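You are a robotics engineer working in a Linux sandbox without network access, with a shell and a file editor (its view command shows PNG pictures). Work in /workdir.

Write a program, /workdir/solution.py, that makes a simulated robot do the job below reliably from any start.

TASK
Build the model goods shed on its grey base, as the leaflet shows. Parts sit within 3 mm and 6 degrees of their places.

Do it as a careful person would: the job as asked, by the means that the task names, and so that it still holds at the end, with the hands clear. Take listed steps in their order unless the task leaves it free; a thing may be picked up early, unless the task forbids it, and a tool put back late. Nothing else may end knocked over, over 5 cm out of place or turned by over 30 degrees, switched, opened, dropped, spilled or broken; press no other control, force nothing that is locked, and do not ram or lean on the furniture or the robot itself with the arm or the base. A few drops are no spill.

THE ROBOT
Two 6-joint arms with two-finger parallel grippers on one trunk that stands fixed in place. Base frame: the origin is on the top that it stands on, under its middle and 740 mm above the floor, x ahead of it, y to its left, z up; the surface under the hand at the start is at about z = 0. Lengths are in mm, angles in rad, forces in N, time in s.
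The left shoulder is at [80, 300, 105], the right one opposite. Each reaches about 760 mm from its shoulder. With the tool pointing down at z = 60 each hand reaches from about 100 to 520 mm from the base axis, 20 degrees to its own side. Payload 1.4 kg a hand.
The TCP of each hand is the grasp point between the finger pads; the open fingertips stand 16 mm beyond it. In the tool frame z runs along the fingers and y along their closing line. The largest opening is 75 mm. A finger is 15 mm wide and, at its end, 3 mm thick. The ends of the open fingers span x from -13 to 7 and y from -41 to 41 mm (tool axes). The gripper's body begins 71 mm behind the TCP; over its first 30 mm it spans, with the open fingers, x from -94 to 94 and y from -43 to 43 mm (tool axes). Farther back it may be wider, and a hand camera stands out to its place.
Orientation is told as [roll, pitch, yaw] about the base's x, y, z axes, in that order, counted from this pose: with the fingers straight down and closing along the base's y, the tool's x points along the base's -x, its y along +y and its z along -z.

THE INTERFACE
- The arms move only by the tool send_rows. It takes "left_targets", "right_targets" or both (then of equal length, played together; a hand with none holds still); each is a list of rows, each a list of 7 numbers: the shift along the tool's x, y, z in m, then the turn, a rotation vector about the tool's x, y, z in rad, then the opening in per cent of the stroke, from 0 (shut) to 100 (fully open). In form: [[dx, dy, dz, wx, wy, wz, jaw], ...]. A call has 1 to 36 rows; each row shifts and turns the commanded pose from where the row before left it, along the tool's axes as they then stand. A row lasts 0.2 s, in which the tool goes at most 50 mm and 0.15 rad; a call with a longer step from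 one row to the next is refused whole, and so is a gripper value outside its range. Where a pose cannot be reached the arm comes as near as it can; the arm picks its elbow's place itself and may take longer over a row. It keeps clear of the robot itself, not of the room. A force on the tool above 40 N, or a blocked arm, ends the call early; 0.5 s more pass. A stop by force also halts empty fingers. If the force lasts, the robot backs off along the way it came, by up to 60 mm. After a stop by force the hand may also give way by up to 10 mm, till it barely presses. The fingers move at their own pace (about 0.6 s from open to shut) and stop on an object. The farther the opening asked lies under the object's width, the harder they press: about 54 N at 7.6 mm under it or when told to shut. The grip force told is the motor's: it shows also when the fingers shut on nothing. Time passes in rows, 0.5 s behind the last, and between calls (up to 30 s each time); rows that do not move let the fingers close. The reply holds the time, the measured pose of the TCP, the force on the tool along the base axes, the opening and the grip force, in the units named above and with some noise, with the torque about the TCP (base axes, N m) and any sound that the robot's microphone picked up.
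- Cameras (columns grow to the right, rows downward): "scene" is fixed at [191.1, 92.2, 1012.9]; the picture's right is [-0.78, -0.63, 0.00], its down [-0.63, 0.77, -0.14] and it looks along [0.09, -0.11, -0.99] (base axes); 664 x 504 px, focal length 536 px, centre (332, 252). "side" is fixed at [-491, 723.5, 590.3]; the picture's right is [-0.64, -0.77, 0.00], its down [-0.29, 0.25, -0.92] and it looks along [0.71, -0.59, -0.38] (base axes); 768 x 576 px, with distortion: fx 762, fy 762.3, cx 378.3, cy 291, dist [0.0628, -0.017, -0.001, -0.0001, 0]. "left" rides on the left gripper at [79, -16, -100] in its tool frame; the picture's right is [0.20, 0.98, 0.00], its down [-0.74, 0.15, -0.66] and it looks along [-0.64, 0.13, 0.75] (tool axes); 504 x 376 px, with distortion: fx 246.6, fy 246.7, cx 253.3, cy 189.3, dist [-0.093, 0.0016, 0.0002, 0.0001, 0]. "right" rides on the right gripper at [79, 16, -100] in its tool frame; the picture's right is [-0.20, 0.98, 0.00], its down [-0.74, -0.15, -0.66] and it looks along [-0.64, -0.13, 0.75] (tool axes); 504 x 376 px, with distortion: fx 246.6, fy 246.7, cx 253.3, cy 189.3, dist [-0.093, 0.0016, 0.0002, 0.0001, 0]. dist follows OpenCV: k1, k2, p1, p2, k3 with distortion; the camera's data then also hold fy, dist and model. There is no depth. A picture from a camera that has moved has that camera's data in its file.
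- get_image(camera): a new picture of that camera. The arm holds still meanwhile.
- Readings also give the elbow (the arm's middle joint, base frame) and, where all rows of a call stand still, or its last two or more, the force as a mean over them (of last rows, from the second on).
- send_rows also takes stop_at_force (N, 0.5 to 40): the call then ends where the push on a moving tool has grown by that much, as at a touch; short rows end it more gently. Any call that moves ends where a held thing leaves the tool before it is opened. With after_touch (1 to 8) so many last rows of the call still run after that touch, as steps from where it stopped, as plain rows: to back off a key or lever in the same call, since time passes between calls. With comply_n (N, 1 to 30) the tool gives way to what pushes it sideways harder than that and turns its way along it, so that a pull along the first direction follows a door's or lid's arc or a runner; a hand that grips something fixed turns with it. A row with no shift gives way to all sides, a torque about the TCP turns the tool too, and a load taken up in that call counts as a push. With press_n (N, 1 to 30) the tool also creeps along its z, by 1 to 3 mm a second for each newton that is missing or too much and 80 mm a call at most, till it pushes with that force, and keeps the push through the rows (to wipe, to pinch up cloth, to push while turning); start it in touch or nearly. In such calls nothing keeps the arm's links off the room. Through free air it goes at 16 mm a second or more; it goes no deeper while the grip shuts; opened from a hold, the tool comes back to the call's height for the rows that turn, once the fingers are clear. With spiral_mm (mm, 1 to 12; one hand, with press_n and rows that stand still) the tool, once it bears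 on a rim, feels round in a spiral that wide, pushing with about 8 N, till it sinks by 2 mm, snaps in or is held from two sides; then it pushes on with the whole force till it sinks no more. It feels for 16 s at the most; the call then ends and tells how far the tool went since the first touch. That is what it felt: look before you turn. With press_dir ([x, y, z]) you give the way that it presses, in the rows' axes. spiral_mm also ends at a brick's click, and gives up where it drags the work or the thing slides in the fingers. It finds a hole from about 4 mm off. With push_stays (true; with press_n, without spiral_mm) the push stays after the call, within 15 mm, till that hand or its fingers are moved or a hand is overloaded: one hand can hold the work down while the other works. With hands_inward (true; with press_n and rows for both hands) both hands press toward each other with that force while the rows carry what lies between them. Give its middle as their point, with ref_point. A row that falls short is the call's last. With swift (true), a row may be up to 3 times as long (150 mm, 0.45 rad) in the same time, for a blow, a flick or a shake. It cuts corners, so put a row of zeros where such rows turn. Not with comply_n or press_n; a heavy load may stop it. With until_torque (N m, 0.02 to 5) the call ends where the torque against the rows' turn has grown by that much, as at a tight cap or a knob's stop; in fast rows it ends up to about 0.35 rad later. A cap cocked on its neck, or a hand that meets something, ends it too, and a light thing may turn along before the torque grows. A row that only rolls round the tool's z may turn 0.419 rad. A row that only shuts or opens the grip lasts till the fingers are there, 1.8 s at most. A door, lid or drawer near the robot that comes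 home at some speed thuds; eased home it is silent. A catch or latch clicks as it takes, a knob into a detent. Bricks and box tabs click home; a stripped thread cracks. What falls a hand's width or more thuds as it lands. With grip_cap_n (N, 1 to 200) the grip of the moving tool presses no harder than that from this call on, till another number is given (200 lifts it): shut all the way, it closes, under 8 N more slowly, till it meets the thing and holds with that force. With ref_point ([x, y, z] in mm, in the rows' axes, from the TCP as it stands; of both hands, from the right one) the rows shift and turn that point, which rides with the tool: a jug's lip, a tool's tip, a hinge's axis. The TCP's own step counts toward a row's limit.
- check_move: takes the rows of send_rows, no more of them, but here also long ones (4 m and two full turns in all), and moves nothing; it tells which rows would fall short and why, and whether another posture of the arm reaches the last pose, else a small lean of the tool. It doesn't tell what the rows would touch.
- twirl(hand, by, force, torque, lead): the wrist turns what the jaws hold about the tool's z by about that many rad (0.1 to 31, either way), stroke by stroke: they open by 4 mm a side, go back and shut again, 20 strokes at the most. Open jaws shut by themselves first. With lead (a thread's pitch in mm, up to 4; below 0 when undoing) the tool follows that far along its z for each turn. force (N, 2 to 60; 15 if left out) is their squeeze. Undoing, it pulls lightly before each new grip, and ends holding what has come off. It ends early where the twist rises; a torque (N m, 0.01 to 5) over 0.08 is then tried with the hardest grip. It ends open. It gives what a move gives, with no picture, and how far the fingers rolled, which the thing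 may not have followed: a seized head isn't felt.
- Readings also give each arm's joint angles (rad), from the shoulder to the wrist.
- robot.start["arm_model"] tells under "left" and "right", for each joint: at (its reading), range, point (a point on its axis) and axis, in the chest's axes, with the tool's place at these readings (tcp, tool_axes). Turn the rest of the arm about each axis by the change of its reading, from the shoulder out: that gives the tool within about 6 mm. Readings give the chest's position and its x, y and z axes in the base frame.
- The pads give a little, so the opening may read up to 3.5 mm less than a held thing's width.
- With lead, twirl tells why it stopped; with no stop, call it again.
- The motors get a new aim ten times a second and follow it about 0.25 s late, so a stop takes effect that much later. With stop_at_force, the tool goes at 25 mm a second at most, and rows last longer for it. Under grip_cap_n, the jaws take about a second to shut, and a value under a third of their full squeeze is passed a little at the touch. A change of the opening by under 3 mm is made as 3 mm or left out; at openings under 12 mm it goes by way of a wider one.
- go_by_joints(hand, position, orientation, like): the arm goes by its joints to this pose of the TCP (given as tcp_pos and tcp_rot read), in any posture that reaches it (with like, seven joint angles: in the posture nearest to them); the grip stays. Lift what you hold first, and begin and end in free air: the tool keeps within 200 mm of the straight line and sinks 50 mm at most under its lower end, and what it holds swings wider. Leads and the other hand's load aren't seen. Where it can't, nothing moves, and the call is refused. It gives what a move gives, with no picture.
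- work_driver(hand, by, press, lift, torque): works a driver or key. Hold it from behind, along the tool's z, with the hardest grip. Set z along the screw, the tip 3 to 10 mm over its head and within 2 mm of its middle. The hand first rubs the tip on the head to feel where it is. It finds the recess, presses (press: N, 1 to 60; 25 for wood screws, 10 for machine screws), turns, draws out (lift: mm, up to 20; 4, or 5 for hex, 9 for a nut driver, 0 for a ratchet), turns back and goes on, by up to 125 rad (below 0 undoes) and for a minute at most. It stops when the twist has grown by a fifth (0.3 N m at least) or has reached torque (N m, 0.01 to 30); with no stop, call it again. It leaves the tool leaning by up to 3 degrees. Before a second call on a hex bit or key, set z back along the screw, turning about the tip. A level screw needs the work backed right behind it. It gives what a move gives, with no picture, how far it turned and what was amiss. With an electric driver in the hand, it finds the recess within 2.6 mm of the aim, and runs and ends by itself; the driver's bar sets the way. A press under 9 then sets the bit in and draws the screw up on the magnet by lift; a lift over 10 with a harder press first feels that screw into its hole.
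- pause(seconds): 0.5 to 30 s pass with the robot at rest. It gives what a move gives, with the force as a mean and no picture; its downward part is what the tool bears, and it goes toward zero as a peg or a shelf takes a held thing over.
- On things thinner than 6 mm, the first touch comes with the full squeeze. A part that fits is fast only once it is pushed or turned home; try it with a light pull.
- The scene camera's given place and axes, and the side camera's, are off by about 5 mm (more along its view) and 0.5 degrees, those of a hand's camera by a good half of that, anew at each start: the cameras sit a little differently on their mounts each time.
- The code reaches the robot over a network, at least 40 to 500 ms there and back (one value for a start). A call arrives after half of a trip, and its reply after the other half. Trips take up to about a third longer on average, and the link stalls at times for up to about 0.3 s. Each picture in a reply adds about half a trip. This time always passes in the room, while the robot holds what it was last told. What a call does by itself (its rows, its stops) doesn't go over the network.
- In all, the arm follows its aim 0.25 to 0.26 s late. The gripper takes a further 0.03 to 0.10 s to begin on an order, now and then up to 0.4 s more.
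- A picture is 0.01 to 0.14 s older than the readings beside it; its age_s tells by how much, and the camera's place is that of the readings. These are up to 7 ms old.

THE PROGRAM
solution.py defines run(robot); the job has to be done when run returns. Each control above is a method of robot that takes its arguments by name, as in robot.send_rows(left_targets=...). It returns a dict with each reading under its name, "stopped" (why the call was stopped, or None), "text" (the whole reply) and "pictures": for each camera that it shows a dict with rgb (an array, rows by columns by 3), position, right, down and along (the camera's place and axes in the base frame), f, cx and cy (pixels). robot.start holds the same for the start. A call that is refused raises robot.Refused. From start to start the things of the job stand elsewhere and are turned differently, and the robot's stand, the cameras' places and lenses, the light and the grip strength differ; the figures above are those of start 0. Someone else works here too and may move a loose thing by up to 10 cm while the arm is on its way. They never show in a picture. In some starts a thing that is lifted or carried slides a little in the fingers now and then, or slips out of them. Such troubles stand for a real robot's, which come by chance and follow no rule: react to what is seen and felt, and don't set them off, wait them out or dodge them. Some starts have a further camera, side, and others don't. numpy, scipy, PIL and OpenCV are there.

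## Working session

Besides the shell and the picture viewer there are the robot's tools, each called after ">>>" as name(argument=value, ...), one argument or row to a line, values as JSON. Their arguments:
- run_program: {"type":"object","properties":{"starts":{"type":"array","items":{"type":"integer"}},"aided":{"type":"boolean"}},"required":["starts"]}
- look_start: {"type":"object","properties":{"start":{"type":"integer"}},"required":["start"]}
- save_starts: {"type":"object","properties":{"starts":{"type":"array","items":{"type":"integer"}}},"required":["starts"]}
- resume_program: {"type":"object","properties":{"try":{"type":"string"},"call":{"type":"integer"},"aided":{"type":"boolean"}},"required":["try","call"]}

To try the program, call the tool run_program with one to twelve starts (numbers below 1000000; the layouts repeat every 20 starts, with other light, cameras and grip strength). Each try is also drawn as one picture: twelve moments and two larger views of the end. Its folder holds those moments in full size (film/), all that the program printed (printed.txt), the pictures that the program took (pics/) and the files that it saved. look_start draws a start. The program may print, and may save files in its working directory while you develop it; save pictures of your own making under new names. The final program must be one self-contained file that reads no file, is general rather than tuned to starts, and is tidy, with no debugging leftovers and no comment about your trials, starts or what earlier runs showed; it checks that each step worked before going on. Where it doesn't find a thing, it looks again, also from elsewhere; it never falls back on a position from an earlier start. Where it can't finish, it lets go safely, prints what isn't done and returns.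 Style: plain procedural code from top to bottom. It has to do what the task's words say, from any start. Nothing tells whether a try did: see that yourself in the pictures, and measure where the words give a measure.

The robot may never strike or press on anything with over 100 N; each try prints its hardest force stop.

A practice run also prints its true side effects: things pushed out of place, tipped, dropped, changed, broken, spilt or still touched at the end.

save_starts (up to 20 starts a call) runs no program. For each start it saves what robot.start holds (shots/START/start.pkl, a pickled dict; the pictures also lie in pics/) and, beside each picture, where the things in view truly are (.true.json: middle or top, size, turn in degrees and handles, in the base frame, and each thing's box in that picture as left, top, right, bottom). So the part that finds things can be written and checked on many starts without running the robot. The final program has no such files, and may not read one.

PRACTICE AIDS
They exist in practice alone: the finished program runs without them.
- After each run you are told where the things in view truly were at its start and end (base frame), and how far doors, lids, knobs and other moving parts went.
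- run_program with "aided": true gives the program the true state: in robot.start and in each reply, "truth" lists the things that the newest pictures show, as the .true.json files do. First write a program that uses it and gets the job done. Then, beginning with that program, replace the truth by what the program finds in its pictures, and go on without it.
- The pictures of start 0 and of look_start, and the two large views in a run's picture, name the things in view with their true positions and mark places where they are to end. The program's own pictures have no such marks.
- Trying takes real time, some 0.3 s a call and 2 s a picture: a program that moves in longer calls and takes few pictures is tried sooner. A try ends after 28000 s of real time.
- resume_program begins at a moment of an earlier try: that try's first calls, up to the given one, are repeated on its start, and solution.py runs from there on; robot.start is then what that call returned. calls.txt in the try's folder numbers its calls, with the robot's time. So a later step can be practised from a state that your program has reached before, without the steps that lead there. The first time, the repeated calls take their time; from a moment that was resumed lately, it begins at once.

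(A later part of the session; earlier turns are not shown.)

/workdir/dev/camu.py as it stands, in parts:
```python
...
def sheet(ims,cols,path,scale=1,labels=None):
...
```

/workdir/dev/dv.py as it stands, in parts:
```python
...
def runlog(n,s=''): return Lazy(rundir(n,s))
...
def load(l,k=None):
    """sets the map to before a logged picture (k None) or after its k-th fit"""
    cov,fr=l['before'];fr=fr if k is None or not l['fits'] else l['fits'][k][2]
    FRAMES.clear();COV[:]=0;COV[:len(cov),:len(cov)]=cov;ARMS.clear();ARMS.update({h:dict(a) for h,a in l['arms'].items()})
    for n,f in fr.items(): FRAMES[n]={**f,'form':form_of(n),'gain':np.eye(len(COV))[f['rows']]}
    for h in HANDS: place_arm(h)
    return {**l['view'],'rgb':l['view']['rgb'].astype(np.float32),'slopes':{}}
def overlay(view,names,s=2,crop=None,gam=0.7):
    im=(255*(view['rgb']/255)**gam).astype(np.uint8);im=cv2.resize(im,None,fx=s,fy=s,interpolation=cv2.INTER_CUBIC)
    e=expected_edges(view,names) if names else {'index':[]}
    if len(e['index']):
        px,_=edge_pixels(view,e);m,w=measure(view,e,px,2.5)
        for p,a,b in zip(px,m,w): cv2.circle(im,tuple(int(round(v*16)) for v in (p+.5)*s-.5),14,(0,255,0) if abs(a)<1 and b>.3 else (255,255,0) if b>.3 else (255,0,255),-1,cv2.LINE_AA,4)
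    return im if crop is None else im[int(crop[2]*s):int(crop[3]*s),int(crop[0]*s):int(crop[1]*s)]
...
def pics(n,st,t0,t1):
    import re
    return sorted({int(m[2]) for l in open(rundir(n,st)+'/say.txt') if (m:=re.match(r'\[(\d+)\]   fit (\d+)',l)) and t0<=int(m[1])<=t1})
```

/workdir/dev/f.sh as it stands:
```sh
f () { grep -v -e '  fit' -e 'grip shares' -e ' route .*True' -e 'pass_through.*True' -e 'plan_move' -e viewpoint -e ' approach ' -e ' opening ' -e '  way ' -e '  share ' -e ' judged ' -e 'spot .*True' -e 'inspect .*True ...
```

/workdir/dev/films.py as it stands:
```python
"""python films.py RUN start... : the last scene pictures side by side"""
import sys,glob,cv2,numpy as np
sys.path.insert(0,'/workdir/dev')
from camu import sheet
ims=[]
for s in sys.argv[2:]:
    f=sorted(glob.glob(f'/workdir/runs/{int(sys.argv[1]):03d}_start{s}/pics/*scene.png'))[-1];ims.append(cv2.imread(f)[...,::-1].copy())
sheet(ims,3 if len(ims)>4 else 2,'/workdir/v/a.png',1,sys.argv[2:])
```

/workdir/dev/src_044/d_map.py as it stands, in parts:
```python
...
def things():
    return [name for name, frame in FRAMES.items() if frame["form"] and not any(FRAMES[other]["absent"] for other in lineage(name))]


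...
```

>>> run_program(
  starts=[22000,22001,22003,22005,22006,22008,22015,22019],
)

```text
start 22000: the program ran to its end; ended at 1031 s after 336 calls; force stops 0; side effects: ab parapet1 tipped; ab parapet1 was pushed out of place; picture: runs/044_start22000/film.png
truly, at the start (base frame, mm): goods shed base middle [387.0, -42.0, 10.0], turned 100.0 degrees; grooved timber post middle [260.0, -227.0, 41.0], turned -90.0 degrees; grooved timber post middle [260.0, -275.0, 41.0], turned -90.0 degrees; grooved timber post middle [260.0, -323.0, 41.0], turned -90.0 degrees; grooved timber post middle [310.0, -227.0, 41.0], turned -90.0 degrees; grooved timber post middle [310.0, -275.0, 41.0], turned -90.0 degrees; grooved timber post middle [310.0, -323.0, 41.0], turned -90.0 degrees; door panel middle [261.0, 127.0, 35.0], turned -90.0 degrees; window panel middle [307.0, 127.0, 35.0], turned -90.0 degrees; window panel middle [353.0, 127.0, 35.0], turned -90.0 degrees; plain brick panel middle [399.0, 127.0, 35.0], turned -90.0 degrees; plastered partition middle [261.0, 217.0, 50.0], turned -90.0 degrees; brick gable middle [330.0, 217.0, 50.0], turned -90.0 degrees; brick gable middle [400.0, 217.0, 50.0], turned -90.0 degrees; ridge beam middle [136.0, 150.0, 8.0], turned 77.0 degrees; slate roof middle [436.0, -303.0, 26.0], turned -77.0 degrees
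truly, at the end (base frame, mm): goods shed base middle [387.0, -42.0, 10.0], turned 100.0 degrees; grooved timber post middle [349.0, -59.0, 42.0], turned 10.0 degrees; grooved timber post middle [416.0, 22.0, 42.0], turned -170.0 degrees; grooved timber post middle [337.0, 8.0, 42.0], turned 100.0 degrees; grooved timber post middle [440.0, -112.0, 42.0], turned 100.0 degrees; grooved timber post middle [361.0, -126.0, 42.0], turned -170.0 degrees; grooved timber post middle [428.0, -45.0, 42.0], turned 100.0 degrees; door panel middle [261.0, 127.0, 35.0], turned -90.0 degrees; window panel middle [307.0, 127.0, 35.0], turned -90.0 degrees; window panel middle [353.0, 127.0, 35.0], turned -90.0 degrees; plain brick panel middle [399.0, 127.0, 35.0], turned -90.0 degrees; plastered partition middle [388.0, -52.0, 64.0], turned -170.0 degrees; brick gable middle [452.0, 279.0, 10.0], turned -11.0 degrees; brick gable middle [400.0, 216.0, 50.0], turned -90.0 degrees; ridge beam middle [136.0, 150.0, 8.0], turned 77.0 degrees; slate roof middle [436.0, -303.0, 26.0], turned -77.0 degrees
Not done: gable 1, gable 2, plain, window 1, door, window 2, beam, roof, chimney, vent, barrel, pot

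start 22001: the program ran to its end; ended at 889 s after 314 calls; force stops 0; side effects: ab parapet1 tipped; ab parapet1 was pushed out of place; picture: runs/044_start22001/film.png
truly, at the start (base frame, mm): goods shed base middle [290.0, -27.0, 10.0], turned -3.0 degrees; grooved timber post middle [260.0, -227.0, 41.0], turned -90.0 degrees; grooved timber post middle [260.0, -275.0, 41.0], turned -90.0 degrees; grooved timber post middle [260.0, -323.0, 41.0], turned -90.0 degrees; grooved timber post middle [310.0, -227.0, 41.0], turned -90.0 degrees; grooved timber post middle [310.0, -275.0, 41.0], turned -90.0 degrees; grooved timber post middle [310.0, -323.0, 41.0], turned -90.0 degrees; door panel middle [261.0, 127.0, 35.0], turned -90.0 degrees; window panel middle [307.0, 127.0, 35.0], turned -90.0 degrees; window panel middle [353.0, 127.0, 35.0], turned -90.0 degrees; plain brick panel middle [399.0, 127.0, 35.0], turned -90.0 degrees; plastered partition middle [261.0, 217.0, 50.0], turned -90.0 degrees; brick gable middle [330.0, 217.0, 50.0], turned -90.0 degrees; brick gable middle [400.0, 217.0, 50.0], turned -90.0 degrees; ridge beam middle [523.0, 240.0, 8.0], turned 131.0 degrees; slate roof middle [439.0, -291.0, 26.0], turned 92.0 degrees
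truly, at the end (base frame, mm): goods shed base middle [290.0, -28.0, 10.0], turned -3.0 degrees; grooved timber post middle [282.0, 13.0, 42.0], turned -3.0 degrees; grooved timber post middle [346.0, -70.0, 42.0], turned -3.0 degrees; grooved timber post middle [350.0, 9.0, 42.0], turned -3.0 degrees; grooved timber post middle [210.0, -64.0, 42.0], turned 87.0 degrees; grooved timber post middle [214.0, 16.0, 42.0], turned 87.0 degrees; grooved timber post middle [278.0, -67.0, 42.0], turned 87.0 degrees; door panel middle [261.0, 127.0, 35.0], turned -90.0 degrees; window panel middle [307.0, 127.0, 35.0], turned -90.0 degrees; window panel middle [353.0, 127.0, 35.0], turned -90.0 degrees; plain brick panel middle [399.0, 127.0, 35.0], turned -90.0 degrees; plastered partition middle [280.0, -26.0, 64.0], turned 87.0 degrees; brick gable middle [385.0, 291.0, 11.0], turned -62.0 degrees; brick gable middle [405.0, 216.0, 50.0], turned -90.0 degrees; ridge beam middle [523.0, 240.0, 8.0], turned 131.0 degrees; slate roof middle [439.0, -291.0, 26.0], turned 92.0 degrees
Not done: gable 1, gable 2, plain, window 1, door, window 2, beam, roof, chimney, vent, barrel, pot

start 22003: the program ran to its end; ended at 1820 s after 639 calls; force stops 0; side effects: none; picture: runs/044_start22003/film.png
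truly, at the start (base frame, mm): goods shed base middle [248.0, -43.0, 10.0], turned -112.0 degrees; grooved timber post middle [260.0, -227.0, 41.0], turned -90.0 degrees; grooved timber post middle [260.0, -275.0, 41.0], turned -90.0 degrees; grooved timber post middle [260.0, -323.0, 41.0], turned -90.0 degrees; grooved timber post middle [310.0, -227.0, 41.0], turned -90.0 degrees; grooved timber post middle [310.0, -275.0, 41.0], turned -90.0 degrees; grooved timber post middle [310.0, -323.0, 41.0], turned -90.0 degrees; door panel middle [261.0, 127.0, 35.0], turned -90.0 degrees; window panel middle [307.0, 127.0, 35.0], turned -90.0 degrees; window panel middle [353.0, 127.0, 35.0], turned -90.0 degrees; plain brick panel middle [399.0, 127.0, 35.0], turned -90.0 degrees; plastered partition middle [261.0, 217.0, 50.0], turned -90.0 degrees; brick gable middle [330.0, 217.0, 50.0], turned -90.0 degrees; brick gable middle [400.0, 217.0, 50.0], turned -90.0 degrees; ridge beam middle [566.0, 231.0, 8.0], turned -169.0 degrees; slate roof middle [411.0, -306.0, 26.0], turned -104.0 degrees
truly, at the end (base frame, mm): goods shed base middle [248.0, -43.0, 10.0], turned -112.0 degrees; grooved timber post middle [288.0, -48.0, 42.0], turned -22.0 degrees; grooved timber post middle [189.0, -82.0, 42.0], turned 68.0 degrees; grooved timber post middle [263.0, -111.0, 42.0], turned 68.0 degrees; grooved timber post middle [239.0, 45.0, 42.0], turned 68.0 degrees; grooved timber post middle [313.0, 15.0, 42.0], turned -112.0 degrees; grooved timber post middle [214.0, -18.0, 42.0], turned 158.0 degrees; door panel middle [226.0, 14.0, 49.0], turned -112.0 degrees; window panel middle [276.0, -79.0, 49.0], turned -112.0 degrees; window panel middle [202.0,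 -49.0, 49.0], turned -112.0 degrees; plain brick panel middle [301.0, -16.0, 49.0], turned -111.0 degrees; plastered partition middle [251.0, -33.0, 64.0], turned -22.0 degrees; brick gable middle [276.0, 31.0, 64.0], turned 158.0 degrees; brick gable middle [225.0, -97.0, 64.0], turned -22.0 degrees; ridge beam middle [250.0, -34.0, 106.0], turned 68.0 degrees; slate roof middle [378.0, -100.0, 26.0], turned -108.0 degrees
Not done: roof, chimney, vent, barrel, pot

start 22005: the program ran to its end; ended at 800 s after 358 calls; force stops 0; side effects: none; picture: runs/044_start22005/film.png
truly, at the start (base frame, mm): goods shed base middle [322.0, -41.0, 10.0], turned -160.0 degrees; grooved timber post middle [260.0, -227.0, 41.0], turned -90.0 degrees; grooved timber post middle [260.0, -275.0, 41.0], turned -90.0 degrees; grooved timber post middle [260.0, -323.0, 41.0], turned -90.0 degrees; grooved timber post middle [310.0, -227.0, 41.0], turned -90.0 degrees; grooved timber post middle [310.0, -275.0, 41.0], turned -90.0 degrees; grooved timber post middle [310.0, -323.0, 41.0], turned -90.0 degrees; door panel middle [261.0, 127.0, 35.0], turned -90.0 degrees; window panel middle [307.0, 127.0, 35.0], turned -90.0 degrees; window panel middle [353.0, 127.0, 35.0], turned -90.0 degrees; plain brick panel middle [399.0, 127.0, 35.0], turned -90.0 degrees; plastered partition middle [261.0, 217.0, 50.0], turned -90.0 degrees; brick gable middle [330.0, 217.0, 50.0], turned -90.0 degrees; brick gable middle [400.0, 217.0, 50.0], turned -90.0 degrees; ridge beam middle [547.0, 249.0, 8.0], turned 23.0 degrees; slate roof middle [431.0, -304.0, 26.0], turned -90.0 degrees
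truly, at the end (base frame, mm): goods shed base middle [322.0, -41.0, 10.0], turned -160.0 degrees; grooved timber post middle [345.0, -76.0, 42.0], turned -70.0 degrees; grooved timber post middle [253.0, -24.0, 42.0], turned 20.0 degrees; grooved timber post middle [281.0, -99.0, 42.0], turned 20.0 degrees; grooved timber post middle [381.0, 23.0, 42.0], turned -70.0 degrees; grooved timber post middle [408.0, -52.0, 42.0], turned 21.0 degrees; grooved timber post middle [317.0, 0.0, 42.0], turned 20.0 degrees; door panel middle [261.0, 127.0, 35.0], turned -90.0 degrees; window panel middle [307.0, 127.0, 35.0], turned -90.0 degrees; window panel middle [350.0, 127.0, 34.0], turned -90.0 degrees; plain brick panel middle [403.0, 127.0, 34.0], turned -90.0 degrees; plastered partition middle [332.0, -38.0, 64.0], turned -70.0 degrees; brick gable middle [395.0, -14.0, 64.0], turned -70.0 degrees; brick gable middle [372.0, 132.0, 43.0], turned 180.0 degrees; ridge beam middle [547.0, 249.0, 8.0], turned 23.0 degrees; slate roof middle [431.0, -304.0, 26.0], turned -90.0 degrees
Not done: gable 2, plain, window 1, door, window 2, beam, roof, chimney, vent, barrel, pot

start 22006: the program ran to its end; ended at 1204 s after 396 calls; force stops 0; side effects: ab parapet1 tipped; ab parapet1 was pushed out of place; picture: runs/044_start22006/film.png
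truly, at the start (base frame, mm): goods shed base middle [337.0, -46.0, 10.0], turned -89.0 degrees; grooved timber post middle [260.0, -227.0, 41.0], turned -90.0 degrees; grooved timber post middle [260.0, -275.0, 41.0], turned -90.0 degrees; grooved timber post middle [260.0, -323.0, 41.0], turned -90.0 degrees; grooved timber post middle [310.0, -227.0, 41.0], turned -90.0 degrees; grooved timber post middle [310.0, -275.0, 41.0], turned -90.0 degrees; grooved timber post middle [310.0, -323.0, 41.0], turned -90.0 degrees; door panel middle [261.0, 127.0, 35.0], turned -90.0 degrees; window panel middle [307.0, 127.0, 35.0], turned -90.0 degrees; window panel middle [353.0, 127.0, 35.0], turned -90.0 degrees; plain brick panel middle [399.0, 127.0, 35.0], turned -90.0 degrees; plastered partition middle [261.0, 217.0, 50.0], turned -90.0 degrees; brick gable middle [330.0, 217.0, 50.0], turned -90.0 degrees; brick gable middle [400.0, 217.0, 50.0], turned -90.0 degrees; ridge beam middle [583.0, 191.0, 8.0], turned -175.0 degrees; slate roof middle [430.0, -265.0, 26.0], turned -90.0 degrees
truly, at the end (base frame, mm): goods shed base middle [337.0, -46.0, 10.0], turned -89.0 degrees; grooved timber post middle [376.0, -36.0, 42.0], turned 179.0 degrees; grooved timber post middle [297.0, -104.0, 42.0], turned 1.0 degrees; grooved timber post middle [377.0, -104.0, 42.0], turned -89.0 degrees; grooved timber post middle [296.0, 32.0, 42.0], turned -89.0 degrees; grooved timber post middle [376.0, 32.0, 42.0], turned -90.0 degrees; grooved timber post middle [296.0, -36.0, 42.0], turned 91.0 degrees; door panel middle [261.0, 127.0, 35.0], turned -90.0 degrees; window panel middle [307.0, 127.0, 35.0], turned -90.0 degrees; window panel middle [353.0, 127.0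, 35.0], turned -90.0 degrees; plain brick panel middle [399.0, 127.0, 35.0], turned -90.0 degrees; plastered partition middle [336.0, -36.0, 64.0], turned 0.0 degrees; brick gable middle [335.0, 32.0, 64.0], turned -179.0 degrees; brick gable middle [494.0, 312.0, 8.0], turned 53.0 degrees; ridge beam middle [583.0, 191.0, 8.0], turned -175.0 degrees; slate roof middle [430.0, -265.0, 26.0], turned -90.0 degrees
Not done: gable 2, plain, window 1, door, window 2, beam, roof, chimney, vent, barrel, pot

start 22008: the program ran to its end; ended at 2863 s after 1051 calls; force stops 0; side effects: none; picture: runs/044_start22008/film.png
truly, at the start (base frame, mm): goods shed base middle [319.0, -52.0, 10.0], turned -84.0 degrees; grooved timber post middle [260.0, -227.0, 41.0], turned -90.0 degrees; grooved timber post middle [260.0, -275.0, 41.0], turned -90.0 degrees; grooved timber post middle [260.0, -323.0, 41.0], turned -90.0 degrees; grooved timber post middle [310.0, -227.0, 41.0], turned -90.0 degrees; grooved timber post middle [310.0, -275.0, 41.0], turned -90.0 degrees; grooved timber post middle [310.0, -323.0, 41.0], turned -90.0 degrees; door panel middle [261.0, 127.0, 35.0], turned -90.0 degrees; window panel middle [307.0, 127.0, 35.0], turned -90.0 degrees; window panel middle [353.0, 127.0, 35.0], turned -90.0 degrees; plain brick panel middle [399.0, 127.0, 35.0], turned -90.0 degrees; plastered partition middle [261.0, 217.0, 50.0], turned -90.0 degrees; brick gable middle [330.0, 217.0, 50.0], turned -90.0 degrees; brick gable middle [400.0, 217.0, 50.0], turned -90.0 degrees; ridge beam middle [464.0, 218.0, 8.0], turned -87.0 degrees; slate roof middle [431.0, -299.0, 26.0], turned -85.0 degrees
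truly, at the end (base frame, mm): goods shed base middle [319.0, -52.0, 10.0], turned -84.0 degrees; grooved timber post middle [358.0, -37.0, 42.0], turned -174.0 degrees; grooved timber post middle [286.0, -114.0, 42.0], turned -84.0 degrees; grooved timber post middle [365.0, -105.0, 42.0], turned 96.0 degrees; grooved timber post middle [270.0, 21.0, 42.0], turned 6.0 degrees; grooved timber post middle [350.0, 30.0, 42.0], turned -84.0 degrees; grooved timber post middle [278.0, -46.0, 42.0], turned -174.0 degrees; door panel middle [274.0, -12.0, 49.0], turned -84.0 degrees; window panel middle [361.0, -72.0, 49.0], turned -84.0 degrees; window panel middle [282.0, -79.0, 49.0], turned -83.0 degrees; plain brick panel middle [354.0, -3.0, 49.0], turned -84.0 degrees; plastered partition middle [318.0, -42.0, 64.0], turned 7.0 degrees; brick gable middle [310.0, 26.0, 64.0], turned -174.0 degrees; brick gable middle [326.0, -110.0, 64.0], turned -173.0 degrees; ridge beam middle [205.0, -159.0, 5.0], turned -112.0 degrees; slate roof middle [431.0, -299.0, 26.0], turned -85.0 degrees
Not done: beam, roof, chimney, vent, barrel, pot

start 22015: the program ran to its end; ended at 2357 s after 911 calls; force stops 0; side effects: none; picture: runs/044_start22015/film.png
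truly, at the start (base frame, mm): goods shed base middle [382.0, -14.0, 10.0], turned -92.0 degrees; grooved timber post middle [260.0, -177.0, 41.0], turned -90.0 degrees; grooved timber post middle [260.0, -225.0, 41.0], turned -90.0 degrees; grooved timber post middle [260.0, -273.0, 41.0], turned -90.0 degrees; grooved timber post middle [310.0, -177.0, 41.0], turned -90.0 degrees; grooved timber post middle [310.0, -225.0, 41.0], turned -90.0 degrees; grooved timber post middle [310.0, -273.0, 41.0], turned -90.0 degrees; door panel middle [261.0, 177.0, 35.0], turned -90.0 degrees; window panel middle [307.0, 177.0, 35.0], turned -90.0 degrees; window panel middle [353.0, 177.0, 35.0], turned -90.0 degrees; plain brick panel middle [399.0, 177.0, 35.0], turned -90.0 degrees; plastered partition middle [261.0, 267.0, 50.0], turned -90.0 degrees; brick gable middle [330.0, 267.0, 50.0], turned -90.0 degrees; brick gable middle [400.0, 267.0, 50.0], turned -90.0 degrees; ridge beam middle [442.0, 188.0, 8.0], turned -85.0 degrees; slate roof middle [433.0, -231.0, 26.0], turned 108.0 degrees
truly, at the end (base frame, mm): goods shed base middle [382.0, -14.0, 10.0], turned -92.0 degrees; grooved timber post middle [340.0, -71.0, 42.0], turned -92.0 degrees; grooved timber post middle [420.0, -74.0, 42.0], turned 178.0 degrees; grooved timber post middle [345.0, 66.0, 42.0], turned -92.0 degrees; grooved timber post middle [425.0, 63.0, 42.0], turned 178.0 degrees; grooved timber post middle [342.0, -2.0, 42.0], turned 178.0 degrees; door panel middle [343.0, 32.0, 49.0], turned -92.0 degrees; window panel middle [421.0, -40.0, 49.0], turned -92.0 degrees; window panel middle [341.0, -36.0, 49.0], turned -92.0 degrees; plain brick panel middle [424.0, 28.0, 49.0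], turned -92.0 degrees; plastered partition middle [382.0, -4.0, 64.0], turned -2.0 degrees; brick gable middle [384.0, 64.0, 64.0], turned 177.0 degrees; brick gable middle [381.0, -73.0, 64.0], turned -2.0 degrees; ridge beam middle [382.0, -5.0, 106.0], turned -92.0 degrees; slate roof middle [382.0, -5.0, 101.0], turned -91.0 degrees; brick chimney middle [381.0, -54.0, 139.0], turned -2.0 degrees
The shed is built.

start 22019: the program ran to its end; ended at 2087 s after 790 calls; force stops 0; side effects: gs beam on the floor; picture: runs/044_start22019/film.png
truly, at the start (base frame, mm): goods shed base middle [332.0, -52.0, 10.0], turned -92.0 degrees; grooved timber post middle [260.0, -227.0, 41.0], turned -90.0 degrees; grooved timber post middle [260.0, -275.0, 41.0], turned -90.0 degrees; grooved timber post middle [260.0, -323.0, 41.0], turned -90.0 degrees; grooved timber post middle [310.0, -227.0, 41.0], turned -90.0 degrees; grooved timber post middle [310.0, -275.0, 41.0], turned -90.0 degrees; grooved timber post middle [310.0, -323.0, 41.0], turned -90.0 degrees; door panel middle [261.0, 127.0, 35.0], turned -90.0 degrees; window panel middle [307.0, 127.0, 35.0], turned -90.0 degrees; window panel middle [353.0, 127.0, 35.0], turned -90.0 degrees; plain brick panel middle [399.0, 127.0, 35.0], turned -90.0 degrees; plastered partition middle [261.0, 217.0, 50.0], turned -90.0 degrees; brick gable middle [330.0, 217.0, 50.0], turned -90.0 degrees; brick gable middle [400.0, 217.0, 50.0], turned -90.0 degrees; ridge beam middle [203.0, 225.0, 8.0], turned -115.0 degrees; slate roof middle [418.0, -274.0, 26.0], turned -75.0 degrees
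truly, at the end (base frame, mm): goods shed base middle [332.0, -52.0, 10.0], turned -92.0 degrees; grooved timber post middle [373.0, -43.0, 42.0], turned -92.0 degrees; grooved timber post middle [290.0, -108.0, 42.0], turned 179.0 degrees; grooved timber post middle [371.0, -111.0, 42.0], turned -92.0 degrees; grooved timber post middle [295.0, 28.0, 42.0], turned -2.0 degrees; grooved timber post middle [375.0, 25.0, 42.0], turned 88.0 degrees; grooved timber post middle [293.0, -40.0, 42.0], turned -2.0 degrees; door panel middle [294.0, -5.0, 49.0], turned -93.0 degrees; window panel middle [371.0, -76.0, 49.0], turned -92.0 degrees; window panel middle [291.0, -73.0, 49.0], turned 88.0 degrees; plain brick panel middle [374.0, -8.0, 49.0], turned -93.0 degrees; plastered partition middle [333.0, -41.0, 64.0], turned -2.0 degrees; brick gable middle [335.0, 26.0, 64.0], turned 178.0 degrees; brick gable middle [331.0, -109.0, 64.0], turned 178.0 degrees; ridge beam middle [-149.0, -522.0, -734.0], turned 73.0 degrees; slate roof middle [418.0, -274.0, 26.0], turned -75.0 degrees
Not done: beam, roof, chimney, vent, barrel, pot
```

```bash
cd /workdir/dev; for s in 22000 22001 22003 22005 22006 22008 22015 22019; do echo "== $s"; grep -e 'will drop' -e 'DROP TEST' -e 'NOTE dropped' -e 'locate.*False' ../runs/044_start$s/say.txt | cut -c1-120; done; python films.py 44 22000 22001 22006 22005 22003 22008
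```

```text
== 22000
[0] NOTE will drop ['beam', 'gable 1']
[520] NOTE DROP TEST gable 1 7
[523] NOTE dropped gable 1 [320.41 213.31 113.62] test
[953] locate gable 1 -> False 362.1s
== 22001
[0] NOTE will drop ['gable 2', 'gable 1']
[520] NOTE DROP TEST gable 1 1
[522] NOTE dropped gable 1 [322.71 221.98  97.64] test
[896] locate gable 1 -> False 370.0s
== 22003
[0] NOTE will drop ['post 2', 'roof']
[243] NOTE DROP TEST post 2 18
[247] NOTE dropped post 2 [319.37   5.25  48.35] test
[1102] NOTE DROP TEST roof 17
[1108] NOTE dropped roof [253.08 -42.15 154.45] test
[1494] locate roof -> False 383.1s
== 22005
[0] NOTE will drop ['gable 2', 'chimney']
[519] NOTE DROP TEST gable 2 14
[523] NOTE dropped gable 2 [354.58  70.19 125.02] test
== 22006
[0] NOTE will drop ['door', 'gable 2']
[602] NOTE DROP TEST gable 2 9
[605] NOTE dropped gable 2 [417.68 195.15 136.01] test
[1126] locate gable 2 -> False 298.7s
== 22008
[0] NOTE will drop ['gable 2', 'roof']
[604] NOTE DROP TEST gable 2 7
[608] NOTE dropped gable 2 [412.53 219.35 144.78] test
[1644] NOTE dropped beam [ 228.81 -150.76   15.81] stopped in row 4 (right hand): the held thing left the tool; the comm
== 22015
[0] NOTE will drop ['chimney', 'gable 2']
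[631] NOTE DROP TEST gable 2 6
[634] NOTE dropped gable 2 [371.98 268.09  97.02] test
[1434] NOTE DROP TEST chimney 1
[1435] NOTE dropped chimney [255.66 -55.76  98.69] test
== 22019
[0] NOTE will drop ['window 2', 'beam']
[980] NOTE DROP TEST window 2 12
[984] NOTE dropped window 2 [325.98 -10.47 156.78] test
[1295] NOTE DROP TEST beam 11
[1299] NOTE dropped beam [124.26 120.37 119.39] test
[1546] NOTE dropped beam [338.35 -28.96 106.5 ] None
[1806] locate beam -> False 259.5s
```

View /workdir/v/a.png

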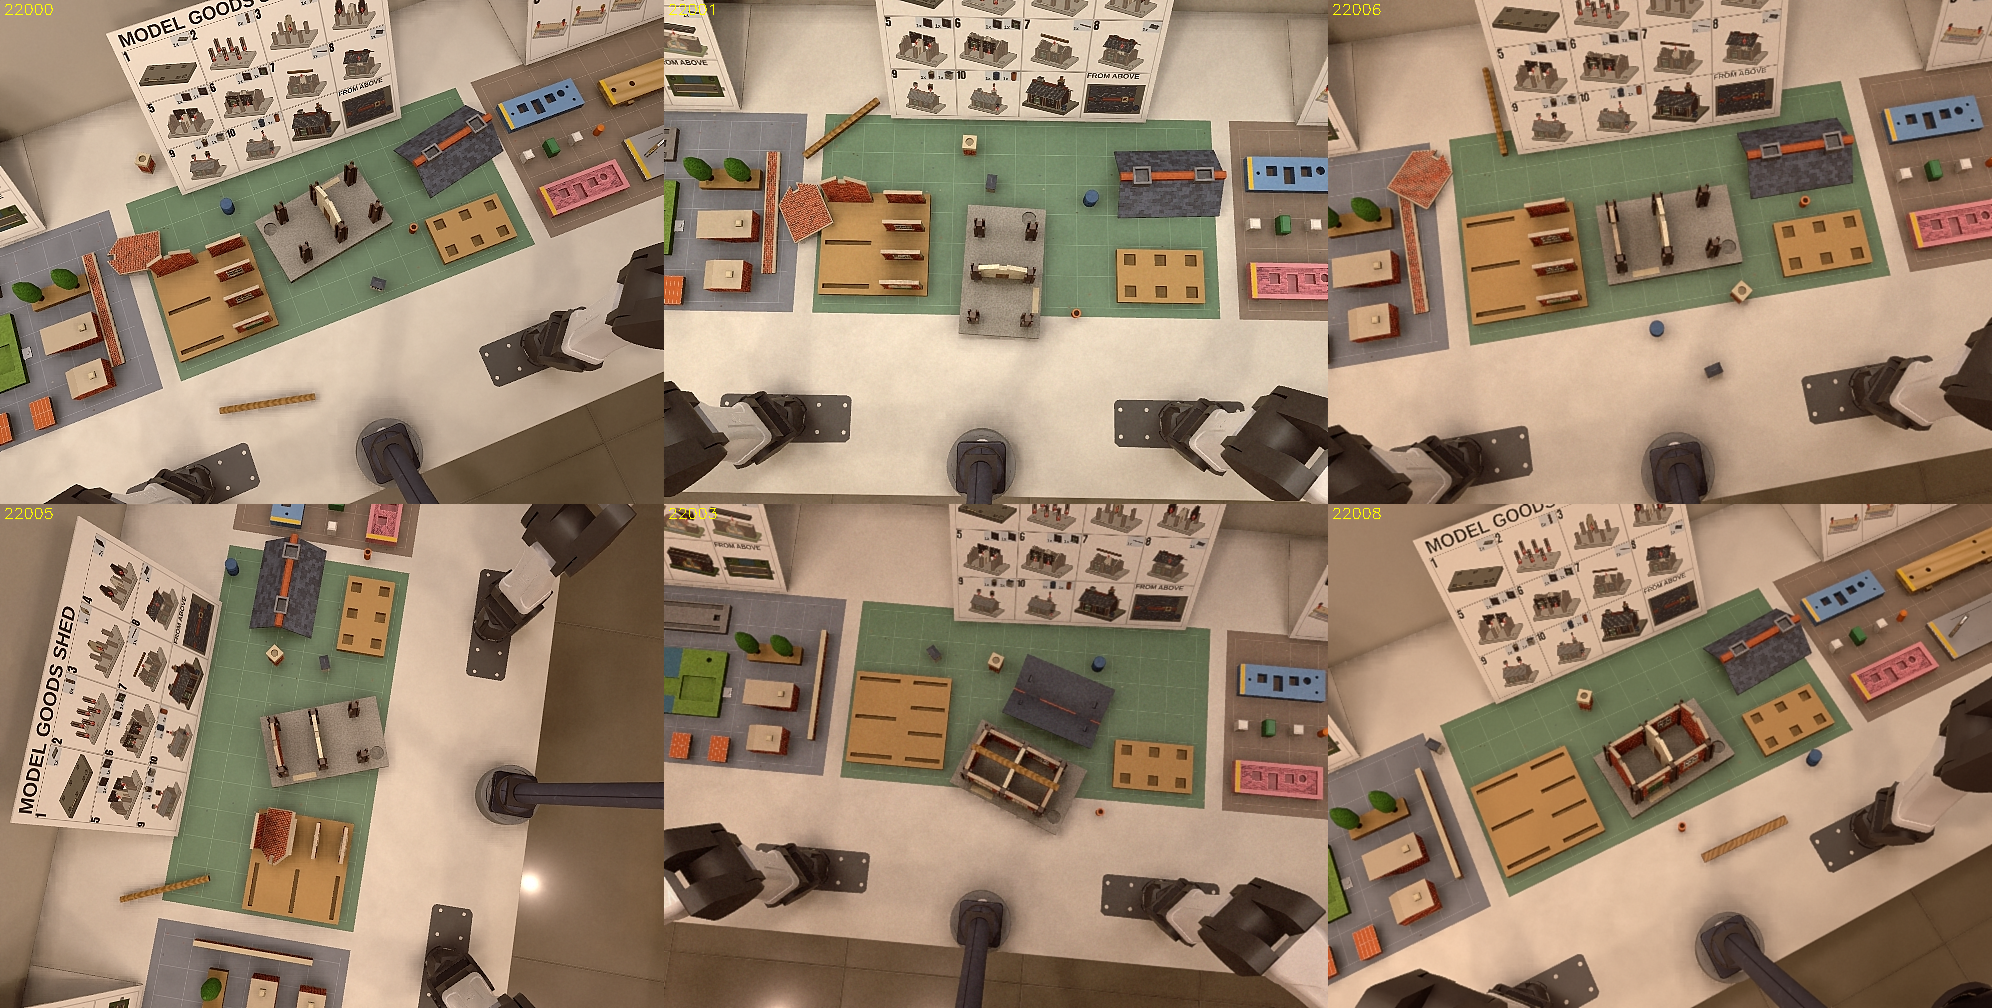

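```bash
cd /workdir/dev; . f.sh; f ../runs/044_start22000 515 640 140 | grep -v -e carry | head -30; echo;  f ../runs/044_start22001 515 600 140 | grep -v -e carry | head -12; echo; f ../runs/044_start22006 600 850 140 | grep -v -e carry -e seen -e lowered| head -30
```

```text
[516] grip [-1.51 -0.01 -1.93 -0. -0.2 0. ] [0.78 0.15 0.74 0.3 0.27 0.4 ]
[516] rise cut 96 6 11 11.0
[519] take right gable 1 -> True 13.6s
[520] NOTE DROP TEST gable 1 7
[523] NOTE dropped gable 1 [320.41 213.31 113.62] test
[527] seen False [-11.18 340.43 95.93 4.82 -3.92 75.87] 99.4 [1.39 1.33 1.12] grip [-1.51 -0.01 -1.93 -0. -0.2 0. ]
[527] insert right gable 1 base -> False 7.9s
[545] found gable 1 [(1.58, ([374., 251., 5.]), ([-0.42, 0.85, 0.32])), (1.49, ([348., 321., 25.]), ([ 0.45, -0.86, -0.25])), (1.46, ([364.,
[557] found gable 1 [(3.26, ([378., 250., 7.]), ([-0.39, 0.91, 0.14])), (3.1, ([342., 324., 10.]), ([ 0.52, -0.86, 0.01])), (2.89, ([399., 2
[569] found gable 1 [(3.61, ([363., 356., 6.]), ([ 0.01, -1. , -0.01])), (3.39, ([377., 251., 9.]), ([-0.24, 0.97, -0.06])), (3.24, ([413., 
[572] locate gable 1 -> True 45.0s
[572] seated? gable 1 True [ 52.16 368.17 -0.69 -98.45 -3.06 5.15] [1.04 0.92 0.84 0.63 1.64 1.84]
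[574] DRAG gable 1 0.24 0.63 ('left', ([103.92, -60. , 0. ]))
[585] pressed [-2.33 -0.07 9.11 -0.04 -0.83 0.04]
[589] dragged [-2.13 -2.26 3.47 0.43 -0.42 0.13]
[589] rise cut 40 4 5 7.0
[596] spot gable 1 -> False 0.2s
[600] spot gable 1 -> False 0.1s
[600] inspect gable 1 -> False 9.6s
[620] found gable 1 [(1.4, ([423., 233., 5.]), ([0.33, 0.94, 0.05])), (1.36, ([448., 310., 4.]), ([-0.15, -0.98, 0.1 ])), (1.27, ([436., 245
[633] found gable 1 [(3.11, ([454., 310., 4.]), ([-0.26, -0.97, -0.02])), (3.1, ([437., 230., 3.]), ([0.13, 0.99, 0.01])), (2.72, ([394., 25

[516] grip [ 0.26 -0. -0.47 -0. -0.05 0. ] [0.78 0.15 0.68 0.3 0.28 0.4 ]
[520] take left gable 1 -> True 13.6s
[520] NOTE DROP TEST gable 1 1
[522] NOTE dropped gable 1 [322.71 221.98 97.64] test
[526] seen False [-246.72 104.21 79.63 0. -0.29 -177.22] 79.8 [1.34 1.43 1.05] grip [ 0.26 -0. -0.47 -0. -0.05 0. ]
[526] insert left gable 1 base -> False 6.9s
[546] found gable 1 [(1.65, ([339., 329., 21.]), ([ 0.77, -0.63, -0.09])), (1.51, ([370., 340., 56.]), ([-0.08, -0.88, -0.46])), (1.51, ([33
[557] found gable 1 [(3.03, ([335., 279., 19.]), ([ 0.91, 0.38, -0.15])), (2.88, ([405., 315., 27.]), ([-0.82, -0.51, -0.28])), (2.81, ([338
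[569] found gable 1 [(3.2, ([356., 360., 6.]), ([ 0.17, -0.99, 0.01])), (3.02, ([370., 276., 10.]), ([-0.04, 1. , -0.03])), (2.81, ([330., 3
[586] found gable 1 [(3.81, ([393., 242., 7.]), ([-0.33, 0.94, -0.01])), (3.56, ([426., 282., 3.]), ([-0.97, 0.26, 0.01])), (3.54, ([323., 2

[601] take left gable 2 -> True 16.0s
[602] NOTE DROP TEST gable 2 9
[605] NOTE dropped gable 2 [417.68 195.15 136.01] test
[611] insert left gable 2 base -> False 10.4s
[632] found gable 2 [(0.96, ([458., 352., 11.]), ([ 0.8 , -0.59, -0.09])), (0.87, ([451., 347., 29.]), ([ 0.67, -0.69, 0.26])), (0.87, ([443
[644] found gable 2 [(2.32, ([458., 353., 5.]), ([ 0.79, -0.61, -0. ])), (2.27, ([518., 298., 3.]), ([-0.73, 0.69, 0.01])), (2.13, ([516., 3
[657] found gable 2 [(2.3, ([516., 295., 4.]), ([-0.78, 0.6 , 0.18])), (2.27, ([459., 365., 8.]), ([ 0.48, -0.88, -0.02])), (2.21, ([428., 3
[687] found gable 2 [(2.63, ([435., 364., 7.]), ([ 0.77, -0.64, 0.06])), (2.62, ([499., 301., 8.]), ([-0.62, 0.78, -0.04])), (2.29, ([512., 
[724] found gable 2 [(2.7, ([494., 354., 5.]), ([ 0.23, -0.97, -0.01])), (2.7, ([545., 289., 6.]), ([-0.84, 0.54, -0.04])), (2.58, ([445., 2
[765] found gable 2 [(3.03, ([491., 338., 10.]), ([-0.45, -0.89, -0.09])), (3.02, ([457., 258., 3.]), ([0.34, 0.93, 0.12])), (2.66, ([500., 
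[781] locate gable 2 -> True 170.2s
[781] seated? gable 2 True [172.43 441.99 -14.01 86.93 -28. -27.77] [1. 0.74 0.85 0.43 1.61 0.47]
[791] STEP gable 2 left 0.01 tilt -30 lean 0 [ 0. 12.99 62.5 ] 70.8 0.24 wall rack [ 0. 42. 4.] 0
[828] take left gable 2 -> False 37.1s
[832] spot gable 2 -> False 0.2s
[838] spot gable 2 -> False 0.5s
[838] inspect gable 2 -> False 9.9s
```

```bash
cd /workdir/dev; cat > t93.py <<'EOF'
"""python t93.py RUN:START:t ... : the first hand picture after a time, plain"""
from dv import *
ims=[]
for a in sys.argv[1:]:
    n,st,t=a.split(':');i=pics(int(n),st,int(t),9999)[0];ims.append(overlay(load(runlog(int(n),st)[i],-1),things() if os.environ.get('O') else [],1,(0,504,0,290)))
sheet(ims,3,'/workdir/v/a.png',1,sys.argv[1:])
EOF
python t93.py 44:22000:546 44:22000:558 44:22001:547 44:22001:558 44:22006:633 44:22006:645
```

```text
(no output)
```

View /workdir/v/a.png

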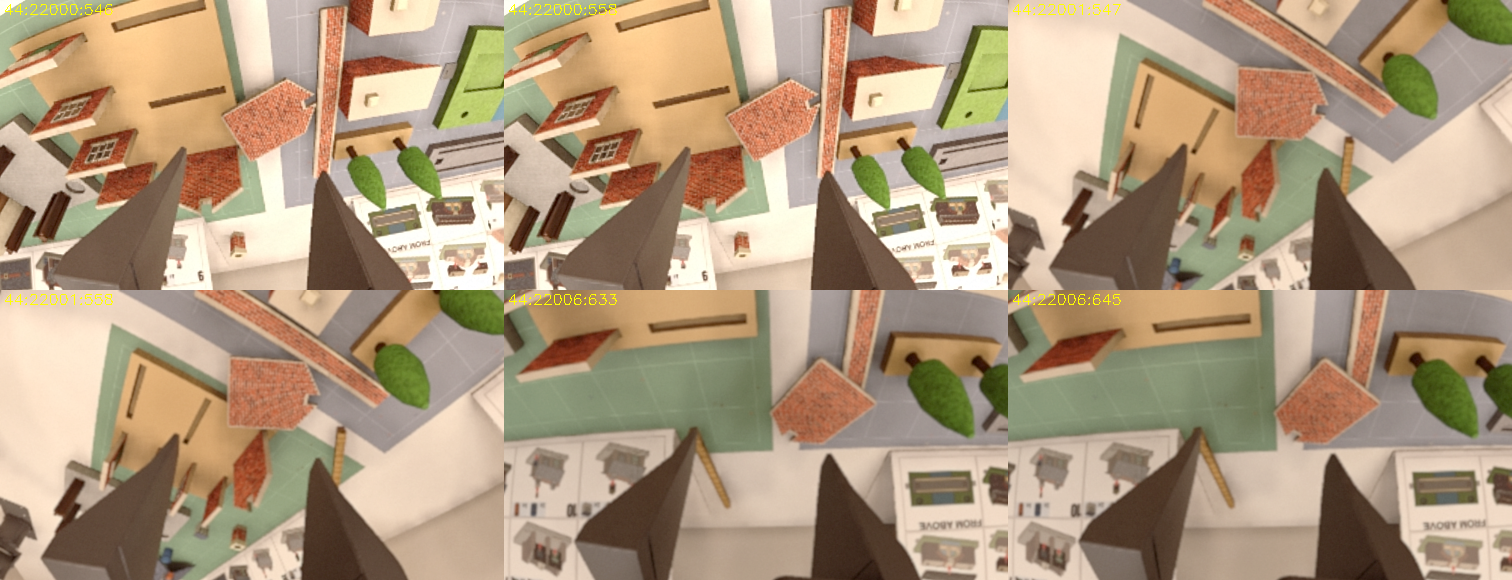

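```bash
cd /workdir/runs; grep -h -c "" /dev/null; for f in 0[23]*/say.txt 04*/say.txt; do grep -H "NOTE dropped" $f | grep -v " test$" | sed 's/\/say.txt//; s/  */ /g' | cut -c1-120; done; ls -d 0[34]*/ | cut -c1-3 | uniq -c | tr '\n' ' '
```

```text
0
025_start1005:[572] NOTE dropped window 1 [313.48 -88.9 108.14]
025_start1009:[1132] NOTE dropped roof [ 434.07 -283.6 42.41]
025_start1012:[768] NOTE dropped roof [ 129.34 -563.79 106.76]
026_start1026:[813] NOTE dropped beam [586.69 193.88 76.66] stopped in row 9 (left hand): the held thing left the tool; 
028_start2006:[1462] NOTE dropped window 2 [405.45 216.7 59.16] stopped in row 6 (left hand): the held thing left the to
028_start2009:[1249] NOTE dropped roof [ 427.13 -295.88 100.47] stopped in row 14 (right hand): the held thing left the 
031_start2013:[1272] NOTE dropped roof [ 424.84 -201.74 54.43] stopped in row 8 (right hand): the held thing left the to
032_start2019:[1175] NOTE dropped roof [ 416.51 -275.36 92.02] stopped in row 16 (right hand): the held thing left the t
039_start3008:[330] NOTE dropped gable 2 [496.24 -24.48 33.25] stopped in row 9 (left hand): the held thing left the too
040_start20003:[1315] NOTE dropped window 1 [403.29 -8. 41.14] stopped in row 7 (right hand): the held thing left the to
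044_start22008:[1644] NOTE dropped beam [ 228.81 -150.76 15.81] stopped in row 4 (right hand): the held thing left the t
044_start22019:[1546] NOTE dropped beam [338.35 -28.96 106.5 ] None
      2 030       4 031      10 032       1 033       1 034       1 035       1 036       2 037       1 038       1 039      10 040       1 041      10 042       8 043       8 044 
```

```bash
cd /workdir/dev; . f.sh; t=$(grep "CHECKPOINT 13" ../runs/044_start22008/say.txt | sed 's/\].*//; s/\[//'); f ../runs/044_start22008 $t 9999 135 | grep -v -e carry -e ' seen ' -e "found" -e "gauged" -e "spot " -e "inspect " -e ' grip ' | head -64
```

```text
[1084] CHECKPOINT 13 clock 1258.5
[1118] seek beam -> False 6.9s
[1145] locate beam -> True 61.6s
[1145] seated? beam True [-240.2 181.34 -92.87 -89.52 -0.68 0.54] [0.87 0.61 0.88 0.48 1.59 0.4 ]
[1163] STEP beam left 0.04 tilt 20 lean 0 [ 27.38 -12.69 7.5 ] 15 0.46 None [217.85 164.27 11.27] 27
[1185] take left beam -> True 22.7s
[1201] lowered, by readings [ 1.15 0.05 -1.59 -0.36 -0. -0.25] -1.3 [0. 0.] 0 missed [ 0.72 -0.25]
[1202] TAPS beam 1
[1202] insert left beam -> True 17.3s
[1214] locate beam -> True 5.7s
[1214] seated? beam True [-211.91 -78. -89.69 -28.79 5.57 -3.61] [0.52 0.69 1.52 3.67 1.06 0.46]
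[1214] STEP beam left 0.6 tilt 4 lean 0 [-43.65 0. 16.86] 10 0.62 base [-10. 0. 98.] 0
[1227] rise cut 31 1 4 -0.7
[1228] take left beam -> False 13.6s
[1233] locate beam -> True 5.3s
[1233] seated? beam True [-212.75 -81.6 -90.57 -39.02 6.15 0.36] [0.49 0.83 0.79 2.53 0.48 0.57]
[1234] STEP beam right 0.29 tilt 28 lean 0 [-35.25 0. 19.19] 10 0.55 base [-10. 0. 98.] 0
[1247] NOTE ends 18.0
[1259] rise cut 32 3 4 -0.9
[1260] take right beam -> False 26.0s
[1265] locate beam -> True 5.6s
[1265] seated? beam True [-193.64 -86.6 -89.97 -42.11 2.95 0.87] [1.64 0.58 1.18 1.49 1.37 0.57]
[1266] STEP beam left 0.26 tilt 19 lean 0 [-38.75 0. 19.19] 10 0.57 base [-10. 0. 98.] 0
[1287] take left beam -> False 21.2s
[1301] locate beam -> True 13.4s
[1301] seated? beam True [-193.12 -89.86 -89.22 -41.86 0.76 1.47] [1.13 0.66 1.2 1.25 1.09 0.59]
[1301] STEP beam left 0.23 tilt 14 lean 0 [19.38 0. 20.19] 10 0.56 base [-10. 0. 98.] 0
[1314] NOTE ends -24.0
[1325] take left beam -> False 23.9s
[1331] locate beam -> True 5.6s
[1331] seated? beam True [-216.79 -95.82 -90.46 -45.1 1.13 0.85] [1.66 0.89 0.79 2.18 1.07 1.25]
[1334] DRAG beam 0.2 0.66 ('left', ([-69.28, -40. , 0. ]))
[1345] pressed [-3.87 -0.76 7.25 0.39 -0.83 0.25]
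[1347] dragged [ 0.41 0.17 0. -0.16 0.16 -0.22]
[1384] seek beam -> True 7.6s
[1433] locate beam -> True 85.0s
[1433] seated? beam True [213.39 109.94 -92.61 90.49 0.1 0.1 ] [1.11 0.64 0.82 0.48 1.59 0.41]
[1459] STEP beam left 0.05 tilt 0 lean 0 [68. 13.5 7.5] 15 0.39 None [ 217.98 -151.41 11.27] 27
[1474] NOTE ends -9.0
[1485] take left beam -> True 25.8s
[1501] lowered, by readings [ 0.76 -0.34 -0.12 0. -0.16 0.01] -0.1 [0. 0.] 0 missed [ 0.97 -1.08]
[1502] TAPS beam 1
[1502] insert left beam -> True 16.9s
[1508] seated? beam True [-97.61 120.9 -95.92 29.13 -1.32 -12.32] [1.12 3.06 0.67 4.14 0.77 2.62]
[1508] STEP beam right 0.16 tilt 16 lean 0 [-46.62 0. 20.19] 10 0.53 base [-10. 0. 98.] 0
[1529] take right beam -> False 21.0s
[1555] locate beam -> True 26.3s
[1555] seated? beam True [-101.29 113.71 -98.21 23.62 -2.55 -9.15] [0.19 0.85 0.58 2.53 0.5 0.72]
[1557] DRAG beam 0.12 0.34 ('right', ([-77.27, 20.71, 0. ]))
[1566] pressed [-1.06 -3.39 4.32 0.86 -0.42 0.02]
[1569] dragged [ 1.15 2.31 -1.81 -0.47 0.1 -0.01]
[1614] seek beam -> True 7.7s
[1630] locate beam -> True 59.3s
[1630] seated? beam True [-96.2 111.76 -97.65 0.01 0.04 -10.62] [0.27 0.35 0.4 0.1 0.09 0.18]
[1630] STEP beam right 0.49 tilt 10 lean 0 [21.66 0. 20.79] 10 0.54 base [-10. 0. 98.] 0
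[1636] NOTE ends -6.0
[1644] NOTE dropped beam [ 228.81 -150.76 15.81] stopped in row 4 (right hand): the held thing left the tool; the commanded pose is now
[1645] take right beam -> False 14.3s
[1735] locate beam -> True 89.9s
[1735] seated? beam True [-96.03 108.08 -98.09 1.31 -0.37 -9.69] [0.8 0.8 0.57 0.48 0.4 1.58]
[1735] STEP beam left 0.42 tilt 20 lean 0 [-19.38 0. 20.19] 10 0.56 base [-10. 0. 98.] 0
[1745] take left beam -> False 9.6s
[1749] locate beam -> True 4.5s
[1749] seated? beam True [-96.27 108.56 -98.19 1.39 -0.51 -9.02] [0.22 0.34 0.34 0.47 0.22 0.24]
```

```bash
cd /workdir/dev; . f.sh; f ../runs/044_start22019 1295 1560 135 | grep -v -e carry -e "found" -e "gauged" -e "spot " -e "inspect " -e ' grip \[[^]]*\] \[' | head -50
```

```text
[1295] NOTE DROP TEST beam 11
[1299] NOTE dropped beam [124.26 120.37 119.39] test
[1304] seen False [ 71.86 -342.77 119.39 15.22 2.49 -149.15] 134.4 [2.09 1.67 1.31] grip [-0.53 0. -0.13 -0. 0.06 0. ]
[1304] insert left beam -> False 10.0s
[1373] locate beam -> True 69.3s
[1373] seated? beam True [-136.96 -204.46 -92.96 85.93 -0. -0.37] [0.97 0.68 0.85 0.48 1.44 0.53]
[1393] STEP beam right 0.05 tilt -10 lean 0 [29.66 13.29 7.5 ] 15 0.42 None [194.98 92.99 11.27] 27
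[1408] take right beam -> False 14.9s
[1413] locate beam -> True 5.5s
[1413] seated? beam True [-137.66 -204.58 -91.92 84.59 0.6 -1.26] [1.08 1.13 0.81 2.02 0.88 1.56]
[1431] STEP beam right 0.02 tilt 1 lean 0 [17. 13.5 7.5] 15 0.47 None [192.82 54.62 11.27] 27
[1442] take right beam -> False 11.3s
[1447] locate beam -> True 5.0s
[1447] seated? beam True [-138.41 -205.37 -93.29 83.64 0.74 -1.61] [1.34 1.23 0.51 2.78 0.3 1.17]
[1472] STEP beam right 0.01 tilt 11 lean 0 [-29.66 13.29 7.5 ] 15 0.43 base [-10. 0. 98.] 0
[1490] take right beam -> True 18.5s
[1501] seen True [-0.35 1.48 41.51 -0.11 -0.55 0.28] 42.3 [2.19 2.42 0.3 ] grip [-0.78 -0. -0.04 -0. 0.09 0. ]
[1505] seen True [-1.13 1.04 14.26 0.28 0.93 0.22] 15.5 [2.19 2.42 0.3 ] grip [-0.79 -0. -0.03 -0. 0.09 0. ]
[1509] lowered, by readings [-0.62 0.08 8.05 -0.24 -0.74 0.05] 9.1 [0. 0.] 0 missed [-1.48 -0.43]
[1511] seen True [-0.91 -0.2 8.42 -0.29 -0.81 0.04] 9.5 [2.19 2.42 0.3 ] grip [-0.79 -0. -0.03 -0. 0.09 0. ]
[1517] seen True [ 0.4 0.63 17.37 -0.1 -0.54 0.25] 18.1 [2.2 2.46 0.3 ] grip [-0.79 -0. -0.02 -0. 0.09 0. ]
[1522] lowered, by readings [-1.45 -0.35 9.09 -0.17 -0.95 -0.31] 10.4 [0.45 0.71] 0 missed [-0.88 0.41]
[1523] seen True [-1.98 -0.34 8.91 -0.12 -0.97 -0.51] 10.2 [2.2 2.46 0.3 ] grip [-0.79 -0. -0.02 -0. 0.09 0. ]
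[1529] seen True [ 2.12 -0.51 16.49 0.07 0.55 -0.17] 17.2 [2.22 2.5 0.31] grip [-0.79 -0. -0.02 -0. 0.09 0. ]
[1534] lowered, by readings [ 1.66 0.71 8.41 -0.18 -0.79 0.14] 9.5 [ 1.45 -0.1 ] 0 missed [-0.6 0.52]
[1535] seen True [ 1.32 0.49 8.47 -0.31 -0.76 0.07] 9.5 [2.22 2.5 0.31] grip [-0.79 -0. -0.02 -0. 0.09 0. ]
[1541] seen True [ 1.25 -0.05 15.69 0.28 0.9 0.11] 16.9 [2.23 2.54 0.31] grip [-0.79 -0. -0.03 -0. 0.09 0. ]
[1546] NOTE dropped beam [338.35 -28.96 106.5 ] None
[1546] lowered, by readings [ 2.12 -0.18 8.65 -0.15 -0.1 0.09] 8.8 [ 0.78 -1.06] 0 missed [-1.38 -0.09]
[1546] seen False [ 2.12 -0.18 8.65 -0.15 -0.1 0.09] 8.8 [2.41 2.67 0.85] grip [-0.79 -0. -0.03 -0. 0.09 0. ]
[1546] NOTE unseen beam 4
[1546] insert right beam base -> False 56.3s
```

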